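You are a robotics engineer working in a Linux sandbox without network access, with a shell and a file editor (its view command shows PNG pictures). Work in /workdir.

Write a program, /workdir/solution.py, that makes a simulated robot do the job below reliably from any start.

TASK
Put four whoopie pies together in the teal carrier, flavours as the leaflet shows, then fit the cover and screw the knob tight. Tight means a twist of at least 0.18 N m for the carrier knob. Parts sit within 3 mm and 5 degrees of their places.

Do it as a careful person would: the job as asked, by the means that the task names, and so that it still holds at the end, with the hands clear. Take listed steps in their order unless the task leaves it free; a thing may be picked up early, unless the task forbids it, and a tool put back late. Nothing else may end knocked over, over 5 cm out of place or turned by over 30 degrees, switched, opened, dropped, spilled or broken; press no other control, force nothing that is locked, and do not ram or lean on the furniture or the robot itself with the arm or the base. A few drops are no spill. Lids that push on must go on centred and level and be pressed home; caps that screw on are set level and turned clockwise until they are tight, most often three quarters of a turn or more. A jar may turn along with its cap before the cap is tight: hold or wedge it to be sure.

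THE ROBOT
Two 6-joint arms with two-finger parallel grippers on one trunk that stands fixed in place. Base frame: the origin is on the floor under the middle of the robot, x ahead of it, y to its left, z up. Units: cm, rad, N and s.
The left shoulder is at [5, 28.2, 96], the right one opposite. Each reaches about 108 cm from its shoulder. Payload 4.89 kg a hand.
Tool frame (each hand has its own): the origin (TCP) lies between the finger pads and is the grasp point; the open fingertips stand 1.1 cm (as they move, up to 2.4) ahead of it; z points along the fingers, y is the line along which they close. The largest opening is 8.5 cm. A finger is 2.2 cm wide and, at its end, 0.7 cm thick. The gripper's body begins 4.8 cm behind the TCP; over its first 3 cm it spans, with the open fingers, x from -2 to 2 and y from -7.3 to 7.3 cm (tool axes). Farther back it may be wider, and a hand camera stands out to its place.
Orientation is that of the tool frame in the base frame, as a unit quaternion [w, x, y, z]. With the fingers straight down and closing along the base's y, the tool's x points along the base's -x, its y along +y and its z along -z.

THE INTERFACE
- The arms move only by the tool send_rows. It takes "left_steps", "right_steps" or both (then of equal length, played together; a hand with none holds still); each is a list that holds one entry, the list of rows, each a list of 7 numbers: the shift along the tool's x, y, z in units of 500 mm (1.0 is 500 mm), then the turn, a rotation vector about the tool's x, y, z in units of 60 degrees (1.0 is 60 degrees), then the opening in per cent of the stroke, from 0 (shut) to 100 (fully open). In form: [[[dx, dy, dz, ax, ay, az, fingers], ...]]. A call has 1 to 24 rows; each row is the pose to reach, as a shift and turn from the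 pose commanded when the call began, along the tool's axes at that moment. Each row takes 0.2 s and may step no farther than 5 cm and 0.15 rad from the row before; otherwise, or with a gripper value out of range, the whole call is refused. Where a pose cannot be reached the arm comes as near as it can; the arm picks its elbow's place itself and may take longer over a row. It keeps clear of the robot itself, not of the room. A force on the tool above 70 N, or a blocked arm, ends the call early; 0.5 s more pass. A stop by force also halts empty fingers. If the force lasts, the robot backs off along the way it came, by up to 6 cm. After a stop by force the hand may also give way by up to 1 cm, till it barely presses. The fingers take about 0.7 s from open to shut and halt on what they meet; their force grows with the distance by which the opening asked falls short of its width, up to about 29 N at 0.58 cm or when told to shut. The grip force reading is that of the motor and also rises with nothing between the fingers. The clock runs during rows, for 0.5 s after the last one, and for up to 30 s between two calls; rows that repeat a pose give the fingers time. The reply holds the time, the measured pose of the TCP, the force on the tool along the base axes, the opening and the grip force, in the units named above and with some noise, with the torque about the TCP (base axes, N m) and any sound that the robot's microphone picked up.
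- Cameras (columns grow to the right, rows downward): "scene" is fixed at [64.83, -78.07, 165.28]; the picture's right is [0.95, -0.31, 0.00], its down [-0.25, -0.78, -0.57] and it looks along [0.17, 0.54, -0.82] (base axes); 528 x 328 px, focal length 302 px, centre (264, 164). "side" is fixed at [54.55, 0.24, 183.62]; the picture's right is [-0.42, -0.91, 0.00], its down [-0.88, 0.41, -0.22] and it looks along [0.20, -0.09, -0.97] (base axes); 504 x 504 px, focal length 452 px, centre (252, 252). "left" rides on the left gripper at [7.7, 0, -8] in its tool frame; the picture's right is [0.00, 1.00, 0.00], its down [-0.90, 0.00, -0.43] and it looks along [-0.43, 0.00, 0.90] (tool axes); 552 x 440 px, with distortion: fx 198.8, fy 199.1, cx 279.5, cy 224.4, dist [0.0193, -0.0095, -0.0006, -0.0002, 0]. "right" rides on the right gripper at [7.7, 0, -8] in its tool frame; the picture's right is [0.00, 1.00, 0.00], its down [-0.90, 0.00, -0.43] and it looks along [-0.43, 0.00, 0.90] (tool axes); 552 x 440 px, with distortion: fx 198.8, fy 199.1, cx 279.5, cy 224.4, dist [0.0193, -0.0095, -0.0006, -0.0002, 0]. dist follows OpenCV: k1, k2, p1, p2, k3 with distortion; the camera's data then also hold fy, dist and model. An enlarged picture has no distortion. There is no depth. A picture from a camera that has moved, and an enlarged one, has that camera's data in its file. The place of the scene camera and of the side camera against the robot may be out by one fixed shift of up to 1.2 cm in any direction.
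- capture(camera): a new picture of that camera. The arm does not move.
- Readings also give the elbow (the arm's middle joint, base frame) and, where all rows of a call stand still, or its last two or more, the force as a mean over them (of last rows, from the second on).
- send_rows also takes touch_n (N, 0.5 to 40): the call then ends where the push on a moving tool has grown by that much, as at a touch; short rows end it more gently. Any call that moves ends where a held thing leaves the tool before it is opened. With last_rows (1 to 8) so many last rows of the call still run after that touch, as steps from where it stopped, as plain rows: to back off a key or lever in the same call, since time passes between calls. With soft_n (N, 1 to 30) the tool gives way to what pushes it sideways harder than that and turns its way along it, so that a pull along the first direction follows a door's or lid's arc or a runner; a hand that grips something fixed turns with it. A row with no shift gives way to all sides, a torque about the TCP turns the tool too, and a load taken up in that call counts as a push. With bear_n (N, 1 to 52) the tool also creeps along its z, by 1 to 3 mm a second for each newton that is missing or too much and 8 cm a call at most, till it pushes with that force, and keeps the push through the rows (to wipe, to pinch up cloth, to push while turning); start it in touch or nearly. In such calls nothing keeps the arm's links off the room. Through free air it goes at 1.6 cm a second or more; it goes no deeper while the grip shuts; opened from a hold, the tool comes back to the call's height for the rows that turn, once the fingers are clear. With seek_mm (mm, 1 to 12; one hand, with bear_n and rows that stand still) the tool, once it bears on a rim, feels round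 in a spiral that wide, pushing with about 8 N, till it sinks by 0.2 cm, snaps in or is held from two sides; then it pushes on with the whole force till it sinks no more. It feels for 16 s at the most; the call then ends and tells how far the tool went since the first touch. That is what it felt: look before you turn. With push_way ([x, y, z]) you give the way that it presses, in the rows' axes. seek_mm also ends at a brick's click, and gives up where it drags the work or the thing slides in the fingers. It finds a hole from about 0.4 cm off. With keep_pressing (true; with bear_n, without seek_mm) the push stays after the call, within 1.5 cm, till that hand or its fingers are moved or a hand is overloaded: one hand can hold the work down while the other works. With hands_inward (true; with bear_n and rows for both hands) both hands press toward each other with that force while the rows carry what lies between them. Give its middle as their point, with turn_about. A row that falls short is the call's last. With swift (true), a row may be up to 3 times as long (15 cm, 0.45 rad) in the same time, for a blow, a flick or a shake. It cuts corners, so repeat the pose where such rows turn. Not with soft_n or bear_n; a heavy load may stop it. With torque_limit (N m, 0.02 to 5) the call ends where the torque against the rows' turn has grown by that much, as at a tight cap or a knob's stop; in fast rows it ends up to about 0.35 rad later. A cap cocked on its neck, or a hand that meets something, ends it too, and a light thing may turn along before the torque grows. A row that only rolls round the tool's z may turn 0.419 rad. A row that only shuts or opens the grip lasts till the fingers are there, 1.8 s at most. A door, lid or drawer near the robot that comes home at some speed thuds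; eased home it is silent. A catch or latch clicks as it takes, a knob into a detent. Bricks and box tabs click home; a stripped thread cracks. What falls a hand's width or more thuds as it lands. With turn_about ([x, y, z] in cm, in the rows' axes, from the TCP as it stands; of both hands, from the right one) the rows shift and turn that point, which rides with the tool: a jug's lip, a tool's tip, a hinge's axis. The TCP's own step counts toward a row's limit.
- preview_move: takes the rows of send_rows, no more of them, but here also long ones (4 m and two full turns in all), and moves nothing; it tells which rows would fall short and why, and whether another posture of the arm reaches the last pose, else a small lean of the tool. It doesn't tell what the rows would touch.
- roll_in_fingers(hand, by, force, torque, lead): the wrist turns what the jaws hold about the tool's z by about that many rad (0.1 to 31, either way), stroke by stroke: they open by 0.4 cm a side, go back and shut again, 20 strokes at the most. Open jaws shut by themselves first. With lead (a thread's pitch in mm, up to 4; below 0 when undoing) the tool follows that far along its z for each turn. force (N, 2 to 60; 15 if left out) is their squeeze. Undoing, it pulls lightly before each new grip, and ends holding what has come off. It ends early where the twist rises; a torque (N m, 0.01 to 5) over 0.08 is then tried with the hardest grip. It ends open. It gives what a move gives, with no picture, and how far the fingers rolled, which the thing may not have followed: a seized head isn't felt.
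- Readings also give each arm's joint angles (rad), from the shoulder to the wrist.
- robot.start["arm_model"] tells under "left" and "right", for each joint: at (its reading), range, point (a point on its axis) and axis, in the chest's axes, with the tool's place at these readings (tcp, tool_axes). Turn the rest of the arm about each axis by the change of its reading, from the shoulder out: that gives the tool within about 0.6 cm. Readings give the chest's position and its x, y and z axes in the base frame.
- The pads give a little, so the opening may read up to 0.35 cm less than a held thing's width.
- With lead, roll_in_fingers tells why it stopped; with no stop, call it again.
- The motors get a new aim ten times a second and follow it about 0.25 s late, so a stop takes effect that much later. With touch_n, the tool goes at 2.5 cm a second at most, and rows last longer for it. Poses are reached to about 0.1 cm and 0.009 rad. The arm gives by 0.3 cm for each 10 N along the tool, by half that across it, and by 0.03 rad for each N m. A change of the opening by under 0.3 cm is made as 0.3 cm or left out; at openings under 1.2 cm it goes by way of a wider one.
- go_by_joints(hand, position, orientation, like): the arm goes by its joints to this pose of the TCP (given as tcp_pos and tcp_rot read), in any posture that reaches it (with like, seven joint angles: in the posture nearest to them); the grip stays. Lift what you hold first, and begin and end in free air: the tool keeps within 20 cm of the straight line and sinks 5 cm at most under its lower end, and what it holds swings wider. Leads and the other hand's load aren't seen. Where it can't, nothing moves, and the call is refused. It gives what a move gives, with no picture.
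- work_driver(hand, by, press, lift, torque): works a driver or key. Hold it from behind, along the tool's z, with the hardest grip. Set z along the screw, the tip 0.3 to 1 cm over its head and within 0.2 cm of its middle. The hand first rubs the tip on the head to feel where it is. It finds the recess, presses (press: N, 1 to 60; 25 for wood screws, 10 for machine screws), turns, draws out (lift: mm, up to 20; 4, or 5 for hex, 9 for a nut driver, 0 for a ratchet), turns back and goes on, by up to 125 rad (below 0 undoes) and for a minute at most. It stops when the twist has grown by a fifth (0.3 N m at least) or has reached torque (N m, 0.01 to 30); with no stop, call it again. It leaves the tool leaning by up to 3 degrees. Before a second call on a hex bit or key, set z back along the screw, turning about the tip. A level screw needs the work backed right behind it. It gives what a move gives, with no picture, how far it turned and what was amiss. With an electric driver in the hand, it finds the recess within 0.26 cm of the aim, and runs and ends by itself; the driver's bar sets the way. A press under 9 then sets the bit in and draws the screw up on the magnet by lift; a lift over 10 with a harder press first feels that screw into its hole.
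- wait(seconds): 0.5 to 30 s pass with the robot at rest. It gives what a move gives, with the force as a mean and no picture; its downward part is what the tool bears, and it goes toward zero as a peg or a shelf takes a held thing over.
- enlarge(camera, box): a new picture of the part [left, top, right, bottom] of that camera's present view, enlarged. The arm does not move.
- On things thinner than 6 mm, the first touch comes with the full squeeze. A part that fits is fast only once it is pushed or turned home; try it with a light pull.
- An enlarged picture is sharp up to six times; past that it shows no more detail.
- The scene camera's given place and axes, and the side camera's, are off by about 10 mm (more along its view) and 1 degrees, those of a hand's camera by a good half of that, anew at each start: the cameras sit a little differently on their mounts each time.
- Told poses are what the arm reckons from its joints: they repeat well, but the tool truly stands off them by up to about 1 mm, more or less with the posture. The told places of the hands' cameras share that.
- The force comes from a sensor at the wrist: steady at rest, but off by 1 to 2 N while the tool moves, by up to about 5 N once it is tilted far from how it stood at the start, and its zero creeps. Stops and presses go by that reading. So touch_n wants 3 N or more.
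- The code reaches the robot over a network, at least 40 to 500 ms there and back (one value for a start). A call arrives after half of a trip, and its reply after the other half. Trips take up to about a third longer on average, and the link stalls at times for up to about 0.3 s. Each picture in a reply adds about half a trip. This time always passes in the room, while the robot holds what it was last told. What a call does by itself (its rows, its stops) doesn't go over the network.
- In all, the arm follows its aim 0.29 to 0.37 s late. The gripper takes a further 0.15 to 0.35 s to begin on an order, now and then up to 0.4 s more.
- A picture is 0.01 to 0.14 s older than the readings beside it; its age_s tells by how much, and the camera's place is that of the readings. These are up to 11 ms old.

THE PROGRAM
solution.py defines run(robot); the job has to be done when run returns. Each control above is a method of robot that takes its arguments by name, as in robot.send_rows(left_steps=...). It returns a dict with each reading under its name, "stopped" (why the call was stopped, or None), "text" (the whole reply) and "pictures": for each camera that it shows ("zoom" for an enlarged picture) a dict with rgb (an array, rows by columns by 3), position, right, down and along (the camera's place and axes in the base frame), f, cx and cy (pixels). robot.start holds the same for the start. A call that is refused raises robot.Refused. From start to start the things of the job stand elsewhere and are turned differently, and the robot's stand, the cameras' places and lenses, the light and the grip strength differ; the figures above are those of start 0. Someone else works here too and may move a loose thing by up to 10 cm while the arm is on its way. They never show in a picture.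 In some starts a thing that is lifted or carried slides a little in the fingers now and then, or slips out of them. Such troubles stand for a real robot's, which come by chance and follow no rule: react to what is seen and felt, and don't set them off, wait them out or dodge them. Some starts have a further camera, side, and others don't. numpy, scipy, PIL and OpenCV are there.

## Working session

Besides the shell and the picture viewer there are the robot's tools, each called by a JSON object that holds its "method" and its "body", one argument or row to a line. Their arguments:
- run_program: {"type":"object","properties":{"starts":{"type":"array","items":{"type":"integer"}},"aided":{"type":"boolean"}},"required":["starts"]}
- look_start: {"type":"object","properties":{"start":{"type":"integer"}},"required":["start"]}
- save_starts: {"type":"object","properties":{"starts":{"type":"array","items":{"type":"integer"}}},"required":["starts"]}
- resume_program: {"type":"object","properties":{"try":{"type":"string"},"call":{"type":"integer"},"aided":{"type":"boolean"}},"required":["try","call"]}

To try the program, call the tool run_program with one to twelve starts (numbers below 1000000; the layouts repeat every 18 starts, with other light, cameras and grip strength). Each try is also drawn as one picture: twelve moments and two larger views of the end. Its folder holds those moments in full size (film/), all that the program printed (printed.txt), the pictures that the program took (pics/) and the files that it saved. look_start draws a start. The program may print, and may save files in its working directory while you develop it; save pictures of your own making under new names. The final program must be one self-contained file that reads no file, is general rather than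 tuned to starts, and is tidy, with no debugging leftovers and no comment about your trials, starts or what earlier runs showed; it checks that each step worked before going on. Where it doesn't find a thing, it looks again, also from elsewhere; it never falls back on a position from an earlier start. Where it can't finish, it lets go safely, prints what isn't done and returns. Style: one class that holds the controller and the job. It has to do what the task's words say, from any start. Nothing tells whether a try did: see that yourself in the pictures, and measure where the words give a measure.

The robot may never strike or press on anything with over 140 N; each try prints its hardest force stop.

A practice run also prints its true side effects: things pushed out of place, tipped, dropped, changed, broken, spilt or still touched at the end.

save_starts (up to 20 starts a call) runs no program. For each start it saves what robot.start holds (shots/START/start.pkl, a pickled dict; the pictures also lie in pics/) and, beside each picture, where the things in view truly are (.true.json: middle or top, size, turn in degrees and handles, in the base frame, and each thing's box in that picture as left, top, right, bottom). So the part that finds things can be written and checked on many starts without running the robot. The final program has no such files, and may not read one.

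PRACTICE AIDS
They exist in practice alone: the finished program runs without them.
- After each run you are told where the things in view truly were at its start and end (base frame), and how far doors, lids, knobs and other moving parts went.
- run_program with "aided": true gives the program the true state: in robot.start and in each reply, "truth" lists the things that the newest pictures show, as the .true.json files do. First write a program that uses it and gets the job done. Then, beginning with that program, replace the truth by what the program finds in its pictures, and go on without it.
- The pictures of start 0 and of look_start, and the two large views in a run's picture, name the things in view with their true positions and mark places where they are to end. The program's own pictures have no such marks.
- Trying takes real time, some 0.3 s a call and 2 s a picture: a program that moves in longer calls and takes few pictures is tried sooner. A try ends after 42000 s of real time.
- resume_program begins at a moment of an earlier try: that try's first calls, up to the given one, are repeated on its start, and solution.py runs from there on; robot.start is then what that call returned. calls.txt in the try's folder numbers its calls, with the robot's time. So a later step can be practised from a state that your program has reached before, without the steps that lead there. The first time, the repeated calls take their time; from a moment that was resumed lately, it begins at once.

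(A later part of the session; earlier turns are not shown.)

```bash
        self.loose = [other for other in self.loose if other is not part]

    def overview(self, hand, attempt=0):
        """Three pictures of a hand's side of the table, each attempt from other places."""
        ahead, shift, height, yaw = ((76, 0, 29, 0), (68, -9, 24, -25), (86, 6, 25, 25))[attempt % 3]
        views = []
        for aside in sorted((8, 26, 44), key=lambda y: abs(y - abs(self.pose(hand)[0][1]))):
            spot = np.array([ahead, (aside + shift) * SIDES[hand], height], float)
            self.go_near(hand, spot, facing(yaw))
            views.append(self.look(hand, at_height(self.pose(hand)[0], 1.5), 26.0))
            views[-1].half = 38.0
        return views

    def survey(self, attempt):
        """Look the whole table over and note the carrier and every loose part anew."""
        self.loose = []
        self.inspect()
        for hand in ('right', 'left'):
            for group in self.group(self.overview(hand, attempt)):
                self.remember(group[0], False)

    def find_table(self):
        """Find the table's height roughly, as the one at which the carrier has its true size."""
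        for attempt in range(3):
            self.table = dict.fromkeys(SIDES, max(self.state['right_tcp_pos'][2], 103.0) - 29.0)
            views = self.overview('right', attempt)
            fits = [self.trace(view, 'carrier', centre) for view in views
                    for height in np.arange(-15.0, 15.0, 1.5)
                    for centre, colour in self.rings(view, view.middle, 30.0, height, 10.5)[:1]
                    if colour == 'teal']
            heights = [fit.pos[2] for fit in fits if fit and fit.quality > 0.7 and fit.share > 0.5]
            if heights:
                self.table = dict.fromkeys(SIDES, self.table['right'] + np.median(heights))
                return views
        raise RuntimeError('the carrier is nowhere to be seen')

    def calibrate(self, hand, marks, views=None):
        """Measure how a hand's camera sits on its mount, from still things seen in many poses."""
        for attempt in range(3):
            views = views if views and not attempt else self.overview(hand, attempt)
            for view in views:
                self.seat_camera(view, self.mount[hand])
            groups = self.group(views, marks)
            if not groups:
                continue
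            middle = at_height(np.median([group[0].pos for group in groups], 0), 1.0)
            for yaw, lean in ((75, 0), (40, 24), (0, -18), (0, 0), (-40, 24), (-75, 0)):
                rot = facing(yaw, lean)
                self.go_near(hand, at_height(middle - 14.0 * rot[:, 2], 16.0), rot)
                views.append(self.look(hand, middle, 14.0))
            if self.adjust(hand, views, marks, 3.5) < 1.0 and self.adjust(hand, views, marks, 1.5) < 0.2:
                self.calibrated.add(hand)
                return views
        raise RuntimeError(f'the {hand} camera could not be calibrated')

    def adjust(self, hand, views, marks, within):
        """Fit the camera's mount and the table's height. Returns how far the views still differ."""
        groups = [group for group in self.group(views, marks, within) if len(group) > 3]
        if not groups:
            return np.inf
        sightings = [(index, fit, (fit.pos + KINDS[fit.kind].waist * UP - fit.view.pos) @ fit.view.axes)
                     for index, group in enumerate(groups) for fit in group]

        def misses(values):
            for view in views:
                self.seat_camera(view, values[:6])
            rows = []
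            for index, fit, seen in sightings:
                miss = (values[6 + 3 * index:9 + 3 * index] - fit.view.pos) @ fit.view.axes - seen
                distance = np.linalg.norm(seen)
                trust = KINDS[fit.kind].radius / distance
                rows.append(miss - (1 - trust) * (miss @ seen) * seen / distance ** 2)
            return np.r_[np.ravel(rows), values[:3] * 0.05, values[3:6] * 3.0]

        waists = np.array([KINDS[group[0].kind].waist for group in groups])
        start = np.array([group[0].pos for group in groups]) + waists[:, None] * UP
        values = least_squares(misses, np.r_[self.mount[hand], start.ravel()], loss='soft_l1',
                               f_scale=0.06, x_scale='jac').x
        errors = np.linalg.norm(misses(values)[:-6].reshape(-1, 3), axis=1)
        heights = values[8::3]
        if marks == ('carrier',):
            self.table = dict.fromkeys(SIDES, self.table[hand] + np.median(heights - waists))
        else:
            either = heights[:, None] - TRAY - [KINDS[kind].waist for kind in marks]
            self.table[hand] += np.median([min(row, key=abs) for row in either])
        self.mount[hand] = values[:6]
        for view in views:
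            self.seat_camera(view, self.mount[hand])
        return np.percentile(errors, 85)

    def get_bearings(self):
        """Calibrate both hand cameras, and find the carrier, its wells and the parts."""
        for hand, marks in (('right', ('carrier',)), ('left', ('bottom', 'top'))):
            views = self.calibrate(hand, marks, self.find_table() if hand == 'right' else None)
            groups = self.group(views)
            if hand == 'right':
                fits = next(group for group in groups if group[0].kind == 'carrier')
                self.carrier = at_height(fits[0].pos, 0.0)
                self.find_wells(fits, 45.0)
            tints = []
            for group in groups:
                self.remember(group[0], False)
                if group[0].kind in LAYERS:
                    around = at_height(group[0].pos, TRAY) + 3.9 * heading(np.arange(0, 360, 10))
                    tone = sample(group[0].view.tone, project(group[0].view, around[None]))[0]
                    tints.append(np.median(tone[:, 0] - tone[:, 1]))
            if not tints:
                raise RuntimeError(f'the {hand} hand sees no parts')
            self.paper[hand] = np.median(tints)

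    # ----------------------------------------------------------- the carrier

    def well(self, index):
        return self.carrier + WELL_OFFSET * heading(self.carrier_yaw + PIES[index][0])

    def next_seat(self, index):
        """Where the next layer of a pie belongs: between the well's middle and the layer below."""
        stack = self.stacks[index]
        if not stack:
            return self.well(index) + DECK * UP
        below = stack[-1]
        return self.well(index) + below.offset / 2 + (below.level + KINDS[below.kind].height) * UP

    def find_wells(self, fits, within):
        """Measure how the carrier is turned, from its wells or from what stands in them."""
        yaws = self.carrier_yaw + np.arange(-within, within, 0.2)
        total = np.zeros(len(yaws))
        for fit in fits:
            for (bearing, _, _), stack in zip(PIES, self.stacks):
                height, radius, offset = WELL_RIM - 0.2, WELL_RADIUS, np.zeros(3)
                if stack:
                    shape = KINDS[stack[-1].kind]
                    height, radius, offset = stack[-1].level + shape.waist, shape.radius, stack[-1].offset
                grid, score = self.ring_scores(fit.view, fit.pos, 7.0, fit.pos[2] + height, radius, 10)
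                spots = fit.pos + offset + WELL_OFFSET * heading(yaws + bearing)
                total += sample(score, (spots - grid[0, 0])[None, :, 1::-1] * 10)[0]
        weights = np.maximum(total - 0.9 * total.max(), 0) * (abs(yaws - yaws[total.argmax()]) < 5)
        if total.max() < 0.6 * len(fits):
            raise RuntimeError("the carrier's wells cannot be made out")
        self.carrier_yaw = np.average(yaws, weights=weights)

    def sight_carrier(self, view):
        """The carrier's rim in a view: where it was, or else wherever it is now."""
        for index, stack in enumerate(self.stacks):
            view = Record(**{**vars(view), 'free': view.free.copy()})
        fit = self.trace(view, 'carrier', self.carrier)
        if not fit or fit.quality < 0.6 or abs(fit.pos[2]) > 0.6:
            fits = [self.trace(view, 'carrier', at_height(centre, 0.0))
                    for centre, colour in self.rings(view, self.carrier, 14.0, 0.4, 10.5)[:3]
                    if colour == 'teal']
            fit = next((fit for fit in fits if fit and abs(fit.pos[2]) < 0.6), None)
        return fit if fit and fit.colour == 'teal' else None

    def track_carrier(self, view):
        """Refresh the carrier's place from a view. None if it has been moved or does not show."""
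        fit = self.sight_carrier(view)
        if fit is None or apart(fit.pos, self.carrier) > 0.4:
            return None
        self.carrier = at_height(fit.pos, 0.0)
        return fit

    def view_carrier(self, yaw=0.0, height=20.0):
        """A picture of the whole carrier from above, with the load blanked."""
        lean = self.held.lean if self.held else 0.0
        if self.held:
            height = max(height, CLEAR + 1.0 + np.linalg.norm(self.held.offset))
        self.go_near('right', at_height(self.carrier + 2.0 * heading(yaw), height), facing(yaw, lean))
        view = self.look('right', self.carrier + DECK * UP, 16.0)
        if self.held:
            self.blank_part(view, self.held.kind, self.load_pos())
        return view

    def refind_carrier(self):
        """Measure the carrier's place and turn afresh, from several sides."""
        fits = []
        for yaw, height in ((0, 22), (50, 18), (-50, 18), (0, 30), (25, 20), (-25, 20)):
            fit = self.sight_carrier(self.view_carrier(yaw, height))
            if fit:
                self.carrier = at_height(fit.pos, 0.0)
                fits = [old for old in fits if apart(old.pos, fit.pos) < 0.4] + [fit]
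            if len(fits) == 3:
                return self.find_wells(fits, 35.0)
        raise RuntimeError('the carrier cannot be found again')

    def measure_layer(self, view, rim, index, kind, colour, level):
        """How far a layer sits off its well's middle. None if it does not lie flat there."""
        guess = self.well(index) + (rim.pos[2] + level) * UP
        fit = self.trace(view, kind, guess)
        if not fit or fit.colour != colour or fit.quality < 0.7 or abs(fit.pos[2] - guess[2]) > 0.5:
            return None
        fit = self.trace(view, kind, at_height(fit.pos, guess[2]), fixed=True, spans=(0.35, 0.2))
        return at_height(fit.pos - guess, 0.0) if fit and fit.quality > 0.7 else None

    def inspect(self):
        """Check the upper layer of each pie. One that has left its place counts as loose again."""
        doubtful = {index for index, stack in enumerate(self.stacks) if stack and not self.covered}
        for yaw in (0, 60, -60, 0):
            view = self.view_carrier(yaw)
            rim = self.track_carrier(view)
            if rim is None:
                self.refind_carrier()
                continue
            for index in sorted(doubtful):
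                part = self.stacks[index][-1]
                offset = self.measure_layer(view, rim, index, part.kind, part.colour, part.level)
                if offset is not None and np.linalg.norm(offset) < PLACE_TOLERANCE + 0.08:
                    doubtful.remove(index)
            if not doubtful:
                break
        for index in doubtful:
            self.stacks[index].pop()
        for fit in self.scan(view, LAYERS + ('knob',)):
            if self.on_carrier(fit.pos):
                self.remember(fit, False)
        return not doubtful

    # ------------------------------------------------------ picking, placing

    def obstacles(self, skip):
        """Rows of x, y, radius and top height for all that a hand has to keep off."""
        rows = [(*self.carrier[:2], POST_RADIUS, STUD_TOP)]
        if apart(skip, self.carrier) > KINDS['carrier'].radius:
            rows.append((*self.carrier[:2], KINDS['carrier'].radius, WELL_RIM))
        if self.covered:
            rows.append((*self.carrier[:2], COVER_RADIUS, PLATE + COVER_WALL))
        rows += [(*self.well(index)[:2], 2.8, self.next_seat(index)[2])
                 for index, stack in enumerate(self.stacks)
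                 if stack and apart(skip, self.well(index)) > 1.0]
        for part in self.loose:
            if apart(part.pos, skip) < 1.0:
                rows += part.snags
                continue
            rows.append((*part.pos[:2], KINDS[part.kind].radius, part.pos[2] + KINDS[part.kind].height))
            if part.kind == 'cover':
                rows.append((*part.pos[:2], COVER_RADIUS, part.pos[2] + COVER_WALL))
        return np.array(rows)

    @staticmethod
    def grip_point(kind, pos, rot):
        """The TCP's place for holding a part that stands at pos."""
        shape = KINDS[kind]
        corner = max(0.0, 1.1 * abs(rot[2, 0]) - 0.1)
        pads = pos + (shape.tips + corner + 0.5) * UP
        return pads - (fingertip(shape.shut + 0.15) - 0.5) * rot[:, 2]

    @staticmethod
    def hover_height(kind):
        """The height from which the hand looks at a part, as the height of a part in its grip."""
        return CLEAR + (1.5 if kind == 'knob' else 0.0)

    def stance(self, hand, kind, pos, lean, rim=()):
        """The orientation at this lean that leaves the hand most room at pos. None if there is none."""
        points = np.vstack([hand_points(KINDS[kind].wide), hand_points(KINDS[kind].shut)])
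        rows = self.obstacles(pos)
        best, least = None, np.inf
        for yaw in range(-90, 91, 5):
            rot = facing(yaw, lean)
            tcp = self.grip_point(kind, pos, rot)
            if not all(self.reaches(hand, tcp + up * UP, rot) for up in (0, self.hover_height(kind) - pos[2])):
                continue
            hull = tcp + points @ rot.T
            room = np.maximum(np.linalg.norm(hull[:, None, :2] - rows[:, :2], axis=-1) - rows[:, 2],
                              hull[:, 2:] - rows[:, 3]).min()
            tips = hull[hull[:, 2] < TRAY_RIM + 0.2]
            cost = 10 * max(0.0, 1.3 - room) + abs(yaw) / 90
            if len(tips) and len(rim):
                cost += 3 * (apart(rim[:, None], tips).min(0) < 0.4).mean()
            if room > -0.1 and cost < least:
                best, least = rot, cost
        return best

    def lean_for(self, hand, kind, *places):
        """The least lean with which a hand can hold a part at all of these places."""
        return next((lean for lean in range(0, 25, 4)
                     if all(self.stance(hand, kind, pos, lean) is not None for pos in places)), None)

    def load_pos(self):
        tcp, rot = self.pose(self.held.hand)
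        return tcp + rot @ self.held.offset

    def sight_part(self, hand, part, half):
        """Look at a part from where the hand is. Returns the view if the part is still there."""
        before, kind = part.pos, part.kind
        view = self.look(hand, part.pos + KINDS[kind].waist * UP, half)
        seen = [self.remember(fit, apart(fit.pos, before) < 1.8)
                for fit in self.scan(view, LAYERS + ('knob', 'cover'))]
        if not any(other is part for other in seen):
            self.forget(part)
            return None
        return view if part.kind == kind and apart(part.pos, before) < 1.0 else None

    def pick(self, hand, part, lean):
        """Take a part and lift it a little. False if it was not where expected or was not got."""
        shape = KINDS[part.kind]
        rot = self.stance(hand, part.kind, part.pos, lean)
        self.gap[hand] = shape.wide
        above = at_height(part.pos, self.hover_height(part.kind) - (5.0 if part.kind == 'cover' else 0.0))
        if not self.travel(hand, self.grip_point(part.kind, above, rot), rot):
            return False
        view = self.sight_part(hand, part, 13.0)
        if view is None:
            return False
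        self.blank_part(view, part.kind, part.pos)
        grid, seen, paper = self.paper_map(view, part.pos, 5.0)
        rot = self.stance(hand, part.kind, part.pos, lean, grid[seen & ~paper])
        if rot is None:
            return False
        standoff = (shape.height - shape.tips + 1.2) * UP
        tcp = self.grip_point(part.kind, part.pos, rot)
        if not (self.move(hand, at_height(tcp, self.pose(hand)[0][2]), rot)
                and self.lower(hand, tcp + standoff) and self.sight_part(hand, part, 5.0)):
            return False
        tcp = self.grip_point(part.kind, part.pos, rot)
        self.move(hand, tcp + standoff, rot)
        if not self.lower(hand, tcp, step=0.25):
            touched = self.pose(hand)[0]
            if touched[2] > tcp[2] + 0.3:
                part.snags += [(*(touched + side * (shape.wide / 2 + 0.4) * rot[:, 1])[:2], 0.1,
                                touched[2] - fingertip(shape.wide)) for side in (1, -1)]
                return False
            self.move(hand, touched + 0.6 * UP)
        self.set_gap(hand, shape.shut)
        if not self.gripping(hand):
            self.set_gap(hand, shape.wide)
            return False
        tcp, rot = self.pose(hand)
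        self.forget(part)
        self.held = Record(hand=hand, kind=part.kind, colour=part.colour, lean=lean, source=part.pos,
                           offset=rot.T @ (part.pos - tcp) * (1, 0, 1))
        return True

    def sight_load(self, view):
        """Measure where the held part sits in the fingers, and blank it in the view."""
        held = self.held
        guess = self.load_pos()
        fit = self.trace(view, held.kind, guess, fixed=True)
        slid = self.trace(view, held.kind, guess, spans=(1.0, 0.5, 0.25))
        if slid and abs(slid.pos[2] - guess[2]) > 0.3 and slid.quality > (fit.quality + 0.1 if fit else 0.7):
            fit = slid
        if fit and fit.colour == held.colour:
            tcp, rot = self.pose(held.hand)
            held.offset = rot.T @ (fit.pos - tcp)
        self.blank_part(view, held.kind, self.load_pos())

    def carry_over(self, pos, height):
        """Bring the held part over a place, with its underside at that height."""
        held = self.held
        rot = self.stance(held.hand, held.kind, pos, held.lean)
        if rot is None:
            return False
        tcp = at_height(pos, height) - rot @ held.offset
        return self.rise(held.hand, tcp[2]) and self.move(held.hand, tcp, rot)

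    def shift_load(self, pos, **guard):
        """Move the held part to a place without turning it."""
        hand = self.held.hand
        tcp = self.pose(hand)[0] + pos - self.load_pos()
        return self.lower(hand, tcp, **guard) if guard else self.move(hand, tcp)

    def release(self):
        """Let go of the held part where it is, and draw the hand up."""
        held, pos = self.held, self.load_pos()
        self.held = None
        self.set_gap(held.hand, KINDS[held.kind].wide)
        self.rise(held.hand, max(CLEAR + 2.6, pos[2] + KINDS[held.kind].height + 6.0))
        return Record(kind=held.kind, colour=held.colour, pos=pos, sure=True, snags=[])

    def put_down(self, pos):
        """Set the held part down on a free spot, where it counts as loose again."""
        start = self.load_pos()
        path = np.linspace(start, pos, 12)
        reach = COVER_RADIUS + 4.0 if self.held.kind == 'cover' else 12.0
        tops = [row[3] for row in self.obstacles(pos) if apart(path, [*row[:2], 0]).min() < row[2] + reach]
        if (self.carry_over(pos, max(tops + [start[2] - 1.0, pos[2] + 2.0]) + 1.0)
                and self.shift_load(pos + 0.8 * UP, step=0.5)):
            self.shift_load(pos + 0.03 * UP, step=0.15)
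        if self.held and np.linalg.norm(self.load_pos() - pos) < 1.0:
            self.loose.append(self.release())

    def find_relay_spot(self, part):
        """A bare spot on the tray that both hands reach."""
        middle = self.relay_spot
        if middle is None:
            middle = np.mean([other.pos for other in self.loose if other.colour in CAKES] + [part.pos], 0)
            middle = middle + 8.0 * heading(-135.0)
        self.go_near('left', at_height(middle, 22.0), facing(0))
        view = self.look('left', at_height(middle, TRAY), 20.0)
        grid, _, paper = self.paper_map(view, middle, 20.0)
        room = cv2.distanceTransform(np.uint8(paper), cv2.DIST_L2, 5) / 4
        cost = apart(grid, self.shoulder('right')) - 6.0 * np.minimum(room, 4.8)
        for spot in grid[room > 3.3][np.argsort(cost[room > 3.3])][::15]:
            if all(apart(spot, other.pos) > 6.5 for other in self.loose) and all(
                    self.lean_for(hand, part.kind, spot) is not None for hand in SIDES):
                return spot
        return None

    def relay(self, part):
        """Have the left hand bring a part within the right hand's reach."""
        self.relay_spot = spot = self.find_relay_spot(part)
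        lean = None if spot is None else self.lean_for('left', part.kind, part.pos, spot)
        if lean is None:
            return False
        if self.pick('left', part, lean):
            self.put_down(spot)
        return True

    def choose(self, kind, colour):
        """The loose part to use next; the table is searched again if none is known."""
        for attempt in range(4):
            parts = [part for part in self.loose if part.colour == colour and (
                part.kind == kind or colour in CAKES and not part.sure)]
            if parts:
                part = min(parts, key=lambda part: (not self.on_carrier(part.pos), part.kind != kind,
                                                    apart(part.pos, self.shoulder('right'))))
                part.kind = kind
                return part
            if attempt < 3:
                self.survey(attempt)
        raise RuntimeError(f'no {colour} {kind} can be found')

    def recover(self):
        """After a step that went wrong: empty hands, held high, and a new look if a part fell."""
        if self.held:
            self.put_down(self.held.source)
        if self.held:
            raise RuntimeError(f'the {self.held.kind} cannot be put back')
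        for hand in SIDES:
            self.rise(hand)
        if self.dropped:
            self.dropped = False
            self.survey(0)

    def fetch(self, kind, colour, goal):
        """End with a part of this kind in the right hand, held so that it can be set on goal()."""
        for _ in range(10):
            part = self.choose(kind, colour)
            needed = self.lean_for('right', kind, goal())
            if needed is None:
                raise RuntimeError(f'the place of the {kind} is out of reach')
            lean = self.lean_for('right', kind, part.pos, goal())
            far = (lean is None or lean > max(needed, 8)) and not self.on_carrier(part.pos)
            if not (far and self.relay(part)):
                if lean is None:
                    self.forget(part)
                elif self.pick('right', part, lean):
                    return
            self.recover()
        raise RuntimeError(f'the {colour} {kind} cannot be picked up')

    def line_up(self, goal, standoff):
        """Bring the held part over goal(), standoff cm above it, steering by the hand's camera."""
        for _ in range(4):
            kind = self.held.kind
            if not self.carry_over(goal(), self.hover_height(kind)):
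                return False
            for height in (goal()[2] + standoff, None):
                view = self.look('right', self.carrier, 12.0)
                self.sight_load(view)
                if self.track_carrier(view) is None:
                    if not self.carry_over(goal(), self.hover_height(kind)):
                        return False
                    self.refind_carrier()
                    break
                if not self.shift_load(at_height(goal(), self.load_pos()[2])):
                    break
                if height is None:
                    return True
                if not self.shift_load(at_height(goal(), height), step=0.5):
                    break
            if not self.held:
                return False
        return False

    # --------------------------------------------------------------- the job

    def add_layer(self, index):
        """Put the next layer on one pie, and count it only if it is seen to sit right."""
        stack = self.stacks[index]
        kind = LAYERS[len(stack)]
        colour = PIES[index][2 if kind == 'filling' else 1]

        def goal():
            return self.next_seat(index)

        self.fetch(kind, colour, goal)
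        if self.line_up(goal, 1.0):
            self.shift_load(goal() + 0.03 * UP, step=0.15)
        if not self.held or np.linalg.norm(self.load_pos() - goal()) > 0.8:
            self.recover()
            self.inspect()
            return
        level = goal()[2]
        part = self.release()
        view = self.look('right', self.carrier + DECK * UP, 12.0)
        rim = self.track_carrier(view)
        offset = self.measure_layer(view, rim, index, kind, colour, level) if rim else None
        if offset is not None and all(np.linalg.norm(offset - other) < PLACE_TOLERANCE
                                      for other in [0.0] + [below.offset for below in stack[-1:]]):
            stack.append(Record(kind=kind, colour=colour, level=level, offset=offset))
            return
        self.loose.append(part)
        if rim is None:
            self.refind_carrier()

    def build_pies(self):
        """All bottoms, then all fillings, then all tops, with a check of each finished layer."""
        for _ in range(30):
            index = min(range(len(PIES)), key=lambda index: len(self.stacks[index]))
            if len(self.stacks[index]) < len(LAYERS):
                self.add_layer(index)
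            layers = {len(stack) for stack in self.stacks}
            if len(layers) == 1 and self.inspect() and layers == {len(LAYERS)}:
                return
        raise RuntimeError('the layers do not stay in their places')

    def fit_cover(self):
        def goal():
            return self.carrier + PLATE * UP

        for _ in range(4):
            self.fetch('cover', 'teal', goal)
            if self.line_up(goal, STUD_TOP - COVER_WALL):
                self.shift_load(goal() - 0.3 * UP, step=0.25, force=6.0)
            if not self.held or abs(self.load_pos()[2] - PLATE) > 0.4:
                self.recover()
                continue
            part = self.release()
            view = self.view_carrier()
            rim = self.track_carrier(view)
            hub = self.trace(view, 'cover', goal())
            if rim and hub and np.linalg.norm(hub.pos - rim.pos - PLATE * UP) < 0.5:
                self.covered = True
                return
            self.loose.append(part)
        raise RuntimeError('the cover does not go home')

    def fit_knob(self):
        def goal():
            return self.carrier + KNOB_LOOSE * UP

        for _ in range(4):
            self.fetch('knob', 'white', goal)
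            if self.line_up(goal, 1.2):
                self.shift_load(goal() - 0.3 * UP, step=0.15, force=4.0)
            if self.held and np.linalg.norm(self.load_pos() - goal()) < 0.8:
                self.send('right', [np.zeros(6)] * 5, bear_n=6.0)
                if self.load_pos()[2] > KNOB_LOOSE + 0.25:
                    self.send('right', [np.zeros(6)] * 5, bear_n=8.0, seek_mm=4)
                if self.load_pos()[2] < KNOB_LOOSE + 0.25:
                    return self.tighten()
            self.recover()
        raise RuntimeError('the knob does not find its stud')

    def tighten(self):
        """Run the knob down its thread until it resists with the twist wanted."""
        start = self.pose('right')[0][2]
        self.held = None
        for _ in range(4):
            self.state.update(self.robot.roll_in_fingers(
                hand='right', by=31.0, force=25.0, torque=TWIST, lead=THREAD_PITCH_MM))
            if 'twist' in (self.state['stopped'] or ''):
                self.tight = start - self.pose('right')[0][2] > 0.3
                break
        self.set_gap('right', KINDS['knob'].wide)
        self.rise('right', 20.0)
        if not self.tight:
            raise RuntimeError('the knob does not run down tight')

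    def run(self):
        try:
            self.get_bearings()
            self.build_pies()
            self.fit_cover()
            self.fit_knob()
            print('Done: four pies are in the carrier, the cover is on and the knob is tight.')
        except (RuntimeError, self.robot.Refused) as trouble:
            missing = sum(len(LAYERS) - len(stack) for stack in self.stacks)
            print(f'Stopped: {trouble}. Not done: {missing} of the 12 pie layers'
                  + ('' if self.covered else ', the cover') + ', the knob.')
            if self.held:
                self.put_down(self.held.source)
        for hand in SIDES:
            self.park(hand)


def run(robot):
    WhoopiePieJob(robot).run()
E
cat > dev.py <<'E'


# ======== development harness (not part of the final program) ========
import pickle as _pk, time as _time, traceback as _tb, functools as _ft
_LOG = open('log.txt', 'w')
def _r(v):
    if isinstance(v, np.ndarray): return str(np.round(v, 2).tolist()) if v.size < 8 else ('yaw%.0f lean%.0f' % (np.degrees(np.arctan2(-v[0, 1], v[1, 1])), np.degrees(np.arcsin(-v[2, 0]))) if v.shape == (3, 3) else '..')
    if isinstance(v, (float, np.floating)): return '%.2f' % v
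    if isinstance(v, Record):
        if hasattr(v, 'tone'): return 'view%d' % v.n
        return '<' + ' '.join(_r(x) if k in ('kind', 'colour', 'pos') else k[0] + '=' + _r(x) for k, x in vars(v).items() if k in ('kind', 'colour', 'pos', 'quality', 'share', 'sure', 'offset', 'lean')) + '>'
    if isinstance(v, (list, tuple)): return '[' + ', '.join(_r(x) for x in v[:14]) + ']'
    return '' if callable(v) else str(v)
def _log(*a): print(*[_r(x) for x in a], file=_LOG, flush=True)
class _Tape:
    def __init__(s, robot): s.r = robot; s.start = robot.start; s.Refused = robot.Refused; s.tape = [('start', {}, robot.start)]; s.n = 0; s.pics = 0
    def __getattr__(s, name):
        def call(**kw):
            r = getattr(s.r, name)(**kw); s.n += 1; k = dict(r)
            if r.get('pictures'):
                s.pics += 1
                k['pictures'] = {c: {**p, 'rgb': cv2.imencode('.png', p['rgb'])[1]} for c, p in r['pictures'].items()}
            s.tape.append((name, kw, k))
            if r.get('stopped') or r.get('heard') or name == 'roll_in_fingers' or 'bear_n' in kw:
                h = 'left' if 'left_steps' in kw else 'right'
                _log('      ! call', s.n, 't', r.get('time_s'), (r.get('stopped') or '')[:90], r.get('heard') or '', r.get(h + '_tcp_pos'), 'gap', r.get(h + '_finger_gap'), r.get(h + '_grip_force'), 'F', r.get(h + '_ft_force'), 'T', r.get(h + '_torque'), r.get('fingers rolled', ''))
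            return r
        return call
_depth = [0]
def _wrap(name, before=False):
    f = getattr(WhoopiePieJob, name)
    def g(s, *a, **k):
        pad = ' ' * _depth[0]
        if before: _log(pad + name, *a, 't', s.state['time_s'])
        _depth[0] += 1
        try: r = f(s, *a, **k)
        finally: _depth[0] -= 1
        extra = []
        if name == 'sight_load' and s.held: extra = [s.held.offset, s.state['right_finger_gap'], s.state['right_grip_force']]
        if name == 'sight_carrier' and r: extra = ['d', r.pos - s.carrier]
        if name == 'pick' and s.held: extra = [s.held.offset, s.state[a[0] + '_finger_gap'], s.state[a[0] + '_grip_force'], s.pose(a[0])[1]]
        if name == 'adjust': extra = [s.mount[a[0]][:3], np.degrees(s.mount[a[0]][3:]), s.table[a[0]]]; a = ()
        if name == 'find_wells': extra = [s.carrier_yaw]; a = ()
        if name == 'measure_layer': a = (a[0], *a[2:5])
        if name in ('get_bearings', 'survey'): extra = ['\n   '.join(_r(p) for p in s.loose), s.paper, s.carrier]
        if name in ('pick', 'put_down'): a = ()
        if not before or r is not None or extra: _log(pad + name + ' ->', *(() if before else a), '=', r, *extra)
        return r
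    setattr(WhoopiePieJob, name, g)
for _n in ('get_bearings', 'survey', 'inspect', 'add_layer', 'fit_cover', 'fit_knob', 'pick', 'put_down', 'recover', 'refind_carrier', 'tighten', 'flip'):
    if hasattr(WhoopiePieJob, _n): _wrap(_n, True)
for _n in ('adjust', 'find_wells', 'sight_part', 'sight_load', 'sight_carrier', 'measure_layer', 'find_relay_spot', 'release'): _wrap(_n)
_look = WhoopiePieJob.look
def _look2(s, *a, **k):
    v = _look(s, *a, **k); v.n = s.robot.pics; _VIEWS[v.n] = v; _VIEWS.pop(v.n - 12, None); return v
_VIEWS = {}
WhoopiePieJob.look = _look2
def _score(tape, job):
    T = {}
    for cam in ('scene', 'side'):
        try:
            for t in tape.r.capture(camera=cam).get('truth') or []: T[t['name'], tuple(t['centre'])] = t
        except Exception: pass
    T = list(T.values()); car = [t for t in T if t['name'] == 'pie carrier']
    if not car: return
    c = np.array(car[0]['centre']); yaw = (car[0]['yaw'] + 45) % 90 - 45
    _log('TRUTH carrier', c, yaw, 'mine', job.carrier, job.carrier_yaw)
    for t in sorted(T, key=lambda t: t['centre'][2]):
        if any(w in t['name'] for w in ('cap', 'filling', 'knob', 'cover')) and 'tray' not in t['name']:
            p = np.array(t['centre']); ws = [c + 6 * heading(yaw + b) for b, _, _ in PIES] + [c]; i = int(np.argmin([apart(p, w) for w in ws]))
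            _log('TRUTH', t['name'][:14], 'well', i, (p - ws[i])[:2], 'foot', t['foot_top_z'][0], 'tilt', t['tilt'])
def run(robot):
    tape = _Tape(robot); t0 = _time.time(); job = WhoopiePieJob(tape)
    try: job.run()
    except Exception: _log(_tb.format_exc()); print('CRASH', _tb.format_exc()[-300:])
    _log('END t', job.state['time_s'], 'calls', tape.n, 'pics', tape.pics, 'real', _time.time() - t0)
    if not getattr(robot, 'replay', False):
        _pk.dump(tape.tape, open('tape.pkl', 'wb'))
        if robot.start.get('truth'): _score(tape, job)
E
echo 'cat sol.py dev.py > solution.py' > mk.sh; sh mk.sh; python -c "import ast;ast.parse(open('solution.py').read())"; wc -l sol.py; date
```

```text
1061 sol.py
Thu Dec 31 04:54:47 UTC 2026
```

{"method": "run_program", "body": {
  "starts": [9],
  "aided": true
}}

```text
start 9: the program ran to its end; ended at 2299 s after 1054 calls; force stops 0; side effects: none; picture: runs/012_start9/film.png
truly, at the start (base frame, cm): pie carrier middle [78.4, -12.0, 78.8], turned -106.0 degrees; chocolate cake cap middle [81.6, 8.4, 75.3], turned 178.0 degrees; marshmallow filling middle [81.6, -33.0, 75.0], turned -92.0 degrees; chocolate cake cap middle [81.9, 16.9, 75.3], turned -92.0 degrees; red velvet cake cap middle [73.0, 8.7, 75.3], turned -142.0 degrees; marshmallow filling middle [64.5, -40.3, 75.0], turned -92.0 degrees; red velvet cake cap middle [90.5, 16.6, 75.3], turned -22.0 degrees; chocolate cake cap middle [82.2, 25.5, 75.3], turned -102.0 degrees; mint filling middle [64.8, -32.3, 75.0], turned -92.0 degrees; chocolate cake cap middle [73.6, 25.8, 75.3], turned 48.0 degrees; vanilla cake cap middle [73.3, 17.3, 75.3], turned -62.0 degrees; strawberry filling middle [73.1, -32.7,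 75.0], turned -92.0 degrees; vanilla cake cap middle [90.2, 8.0, 75.3], turned 118.0 degrees; carrier cover middle [77.8, -49.2, 78.3], turned -92.0 degrees; carrier knob middle [90.8, 25.2, 75.9], turned -92.0 degrees; filling tray middle [74.6, -44.2, 74.5], turned -92.0 degrees
truly, at the end (base frame, cm): pie carrier middle [78.4, -12.0, 78.8], turned -106.0 degrees; chocolate cake cap middle [69.8, 15.9, 75.5], turned 164.0 degrees; marshmallow filling middle [81.6, -33.0, 75.0], turned -92.0 degrees; chocolate cake cap middle [81.9, 16.9, 75.3], turned -92.0 degrees; red velvet cake cap middle [73.2, -14.9, 76.3], turned -142.0 degrees; marshmallow filling middle [64.5, -40.3, 75.0], turned -92.0 degrees; red velvet cake cap middle [90.5, 16.6, 75.3], turned -22.0 degrees; chocolate cake cap middle [81.3, -16.9, 76.3], turned -124.0 degrees; mint filling middle [64.8, -32.3, 75.0], turned -92.0 degrees; chocolate cake cap middle [73.6, 25.8, 75.3], turned 48.0 degrees; vanilla cake cap middle [83.6, -9.3, 76.3], turned -62.0 degrees; strawberry filling middle [73.1, -32.7, 75.0], turned -92.0 degrees; vanilla cake cap middle [90.2, 8.0, 75.3], turned 118.0 degrees; carrier cover middle [77.8, -49.2, 78.3], turned -92.0 degrees; carrier knob middle [90.8, 25.2, 75.9], turned -92.0 degrees; filling tray middle [74.6, -44.2, 74.5], turned -92.0 degrees
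Stopped: the place of the bottom is out of reach. Not done: 10 of the 12 pie layers, the cover, the knob.
```

```bash
cd /workdir && wc -l runs/012_start9/log.txt && head -120 runs/012_start9/log.txt | cut -c1-220; tail -30 runs/012_start9/log.txt | cut -c1-200
```

```text
712 runs/012_start9/log.txt
get_bearings t 0.00
 adjust -> = 0.03 [0.46, -0.33, 0.23] [0.16, 0.19, -0.42] 74.07
 adjust -> = 0.03 [0.46, -0.31, 0.23] [0.19, 0.19, -0.43] 74.06
 find_wells -> = None -16.32
 adjust -> = 0.04 [0.21, -0.3, -0.3] [-0.74, -0.02, 0.01] 74.05
 adjust -> = 0.04 [0.23, -0.31, -0.3] [-0.75, -0.06, -0.02] 74.04
get_bearings -> = None <filling white [64.44, -40.3, 0.4] s=False>
   <filling mint [64.75, -32.39, 0.4] s=False>
   <filling strawberry [73.12, -32.71, 0.4] s=False>
   <filling white [81.63, -33.03, 0.4] s=False>
   <bottom red velvet [73.02, 8.52, 0.4] s=False>
   <bottom chocolate [81.61, 8.22, 0.4] s=False>
   <top vanilla [90.29, 7.92, 0.4] s=False>
   <top chocolate [73.66, 25.78, 0.4] s=False>
   <bottom vanilla [73.33, 17.2, 0.4] s=False>
   <bottom chocolate [82.23, 25.47, 0.4] s=False>
   <top chocolate [81.98, 16.86, 0.4] s=False>
   <knob white [90.91, 25.14, 0.4] s=False>
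   <top red velvet [90.61, 16.5, 0.4] s=False> {'right': np.float32(0.09490141), 'left': np.float32(0.10699563)} [78.41, -11.99, 0.0]
add_layer 0 t 69.50
 pick right <bottom red velvet [73.02, 8.52, 0.4] s=False> 0 t 69.50
  sight_part -> right <bottom red velvet [72.94, 8.71, 0.4] s=True> 13.00 = view19
 pick -> = False
 recover t 88.20
 find_relay_spot -> <bottom red velvet [72.94, 8.71, 0.4] s=True> = None
 recover t 95.80
 find_relay_spot -> <bottom red velvet [90.61, 16.5, 0.4] s=False> = None
 recover t 98.00
 survey 0 t 98.00
  inspect t 98.00
   sight_carrier -> view22 = <carrier teal [78.4, -12.0, 0.0] q=0.99 s=1.00> d [-0.01, -0.0, 0.0]
  inspect -> = True
 survey -> = None <filling white [64.44, -40.28, 0.4] s=False>
   <filling strawberry [73.09, -32.7, 0.4] s=False>
   <filling mint [64.79, -32.32, 0.4] s=False>
   <filling white [81.59, -33.01, 0.4] s=False>
   <bottom chocolate [81.6, 8.27, 0.4] s=False>
   <bottom vanilla [89.7, 7.98, 0.4] s=False>
   <bottom vanilla [73.41, 17.18, 0.4] s=False>
   <top chocolate [73.67, 25.78, 0.4] s=False>
   <bottom chocolate [82.22, 25.49, 0.4] s=False>
   <top chocolate [81.97, 16.88, 0.4] s=False>
   <knob white [90.81, 25.11, 0.4] s=False>
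   <top red velvet [90.61, 16.57, 0.4] s=False> {'right': np.float32(0.09490141), 'left': np.float32(0.10699563)} [78.4, -12.0, 0.0]
 find_relay_spot -> <bottom red velvet [90.61, 16.57, 0.4] s=False> = None
 recover t 131.40
 survey 0 t 131.40
  inspect t 131.40
   sight_carrier -> view30 = <carrier teal [78.39, -12.03, -0.02] q=1.00 s=1.00> d [-0.01, -0.03, -0.02]
  inspect -> = True
 survey -> = None <cover teal [77.65, -49.04, 0.4] s=False>
   <filling white [64.43, -40.3, 0.4] s=False>
   <filling mint [64.81, -32.36, 0.4] s=False>
   <filling strawberry [73.1, -32.71, 0.4] s=False>
   <filling white [81.62, -33.04, 0.4] s=False>
   <bottom chocolate [81.59, 8.25, 0.4] s=False>
   <bottom vanilla [89.69, 7.94, 0.4] s=False>
   <top chocolate [73.69, 25.75, 0.4] s=False>
   <top vanilla [73.53, 16.79, 0.4] s=False>
   <bottom chocolate [82.24, 25.46, 0.4] s=False>
   <top chocolate [81.97, 16.84, 0.4] s=False>
   <knob white [90.84, 25.07, 0.4] s=False>
   <top red velvet [90.6, 16.53, 0.4] s=False> {'right': np.float32(0.09490141), 'left': np.float32(0.10699563)} [78.39, -12.03, 0.0]
 find_relay_spot -> <bottom red velvet [90.6, 16.53, 0.4] s=False> = None
 recover t 166.80
 survey 0 t 166.80
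  inspect t 166.80
   sight_carrier -> view38 = <carrier teal [78.39, -12.02, -0.01] q=0.98 s=1.00> d [-0.01, 0.01, -0.01]
  inspect -> = True
 survey -> = None <filling white [64.43, -40.31, 0.4] s=False>
   <filling mint [64.81, -32.34, 0.4] s=False>
   <filling strawberry [73.1, -32.7, 0.4] s=False>
   <filling white [81.61, -33.0, 0.4] s=False>
   <bottom chocolate [81.53, 8.36, 0.4] s=False>
   <bottom vanilla [89.7, 7.94, 0.4] s=False>
   <top chocolate [73.69, 25.75, 0.4] s=False>
   <bottom red velvet [73.01, 8.51, 0.4] s=False>
   <bottom chocolate [82.24, 25.46, 0.4] s=False>
   <top chocolate [82.01, 16.82, 0.4] s=False>
   <knob white [90.85, 25.06, 0.4] s=False>
   <top red velvet [90.6, 16.53, 0.4] s=False> {'right': np.float32(0.09490141), 'left': np.float32(0.10699563)} [78.39, -12.02, 0.0]
 pick right <bottom red velvet [73.01, 8.51, 0.4] s=False> 0 t 202.80
  sight_part -> right <bottom red velvet [72.93, 8.69, 0.4] s=True> 13.00 = view45
  sight_part -> right <bottom red velvet [72.95, 8.69, 0.4] s=True> 5.00 = view46
 pick -> = True [-0.04, 0.0, 3.15] 4.81 3.80 yaw0 lean-0
 sight_load -> view47 = None [-0.08, 0.04, 3.15] 4.81 3.40
 sight_carrier -> view47 = <carrier teal [78.43, -12.0, 0.02] q=0.98 s=0.62> d [0.04, 0.02, 0.02]
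 sight_load -> view48 = None [-0.03, 0.02, 3.15] 4.81 3.40
 sight_carrier -> view48 = <carrier teal [78.42, -11.98, 0.05] q=0.95 s=0.56> d [-0.01, 0.02, 0.05]
 release -> = <bottom red velvet [73.16, -14.9, 1.4] s=True>
 sight_carrier -> view49 = <carrier teal [78.41, -12.01, 0.0] q=0.98 s=0.82> d [-0.0, -0.02, 0.0]
 measure_layer -> view49 0 bottom red velvet = [-0.04, 0.0, 0.0]
add_layer 1 t 250.00
 pick right <bottom vanilla [73.22, 17.28, 0.4] s=False> 0 t 250.00
  sight_part -> right <bottom vanilla [73.37, 17.24, -0.0] s=True> 13.00 = view50
  sight_part -> right <bottom vanilla [73.24, 17.3, 0.4] s=True> 5.00 = view51
 pick -> = True [-0.02, -0.0, 3.14] 4.77 4.60 yaw0 lean-0
 sight_load -> view52 = None [0.02, 0.18, 3.14] 4.77 4.30
 sight_carrier -> view52 = <carrier teal [78.35, -12.02, -0.03] q=1.00 s=0.86> d [-0.06, -0.02, -0.03]
 sight_load -> view53 = None [-0.01, 0.2, 3.14] 4.77 4.10
 sight_carrier -> view53 = <carrier teal [78.37, -12.02, -0.01] q=0.87 s=0.54> d [0.01, 0.01, -0.01]
 release -> = <bottom vanilla [83.61, -9.19, 1.48] s=True>
 sight_carrier -> view54 = <carrier teal [78.38, -12.0, -0.03] q=1.00 s=1.00> d [0.01, 0.01, -0.03]
 measure_layer -> view54 1 bottom vanilla = [-0.01, -0.23, 0.0]
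add_layer 1 t 292.80
 pick right <bottom vanilla [83.61, -9.19, 1.48] s=True> 0 t 292.80
  sight_part -> right <bottom vanilla [83.62, -9.36, 1.4] s=True> 13.00 = view55
  sight_part -> right <bottom vanilla [83.64, -9.33, 1.4] s=True> 5.00 = view56
 pick -> = True [0.04, 0.0, 3.13] 4.81 4.30 yaw-0 lean0
 sight_load -> view57 = None [0.04, -0.17, 3.13] 4.81 3.60
 sight_carrier -> view57 = <carrier teal [78.4, -12.03, -0.04] q=1.00 s=0.86> d [0.03, -0.02, -0.04]
 sight_load -> view58 = None [0.05, 0.16, 3.13] 4.81 3.40
 sight_carrier -> view58 = <carrier teal [78.36, -12.03, -0.0] q=0.88 s=0.54> d [-0.04, 0.0, -0.0]
 release -> = <bottom vanilla [83.55, -9.11, 1.39] s=True>
 sight_carrier -> view59 = <carrier teal [78.38, -12.03, -0.01] q=1.00 s=1.00> d [0.02, -0.01, -0.01]
 measure_layer -> view59 1 bottom vanilla = [-0.03, -0.1, 0.0]
add_layer 2 t 329.80
 find_relay_spot -> <bottom chocolate [82.24, 25.46, 0.4] s=False> = [73.26, 8.43, 0.4]
 pick left <bottom chocolate [82.24, 25.46, 0.4] s=False> 0 t 339.90
  sight_part -> left <bottom chocolate [82.24, 25.46, 0.4] s=True> 13.00 = view61
  sight_part -> right <bottom chocolate [69.94, 15.64, 0.4] s=False> 13.00 = None
 pick -> = False
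 recover t 2234.30
 find_relay_spot -> <bottom chocolate [81.92, 17.01, 0.4] s=False> = [73.26, 8.43, 0.4]
 pick left <bottom chocolate [81.92, 17.01, 0.4] s=False> 0 t 2245.20
  sight_part -> left <top chocolate [81.98, 16.85, 0.4] s=True> 13.00 = None
 pick -> = False
 recover t 2248.00
 survey 0 t 2248.00
  inspect t 2248.00
   sight_carrier -> view228 = <carrier teal [78.4, -12.03, 0.01] q=0.99 s=1.00> d [-0.0, 0.0, 0.01]
   measure_layer -> view228 0 bottom red velvet = [0.05, 0.06, 0.0]
   measure_layer -> view228 1 bottom vanilla = [-0.04, -0.08, 0.0]
  inspect -> = True
 survey -> = None <top red velvet [73.06, -14.64, 3.2] s=False>
   <filling white [64.45, -40.31, 0.4] s=False>
   <filling mint [64.82, -32.34, 0.4] s=False>
   <filling strawberry [73.11, -32.71, 0.4] s=False>
   <bottom chocolate [81.2, -16.86, 1.4] s=False>
   <filling white [81.64, -33.01, 0.4] s=False>
   <bottom vanilla [89.71, 7.95, 0.4] s=False>
   <top chocolate [73.69, 25.77, 0.4] s=False>
   <top chocolate [81.98, 16.84, 0.4] s=False>
   <knob white [90.84, 25.1, 0.4] s=False>
   <top red velvet [90.62, 16.54, 0.4] s=False> {'right': np.float32(0.09490141), 'left': np.float32(0.10699563)} [78.4, -12.03, 0.0]
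 pick right <bottom chocolate [81.2, -16.86, 1.4] s=False> 0 t 2284.00
  sight_part -> right <bottom chocolate [81.24, -16.82, 1.4] s=True> 13.00 = view235
 pick -> = False
 recover t 2294.00
END t 2299.20 calls 1054 pics 235 real 2956.76
```

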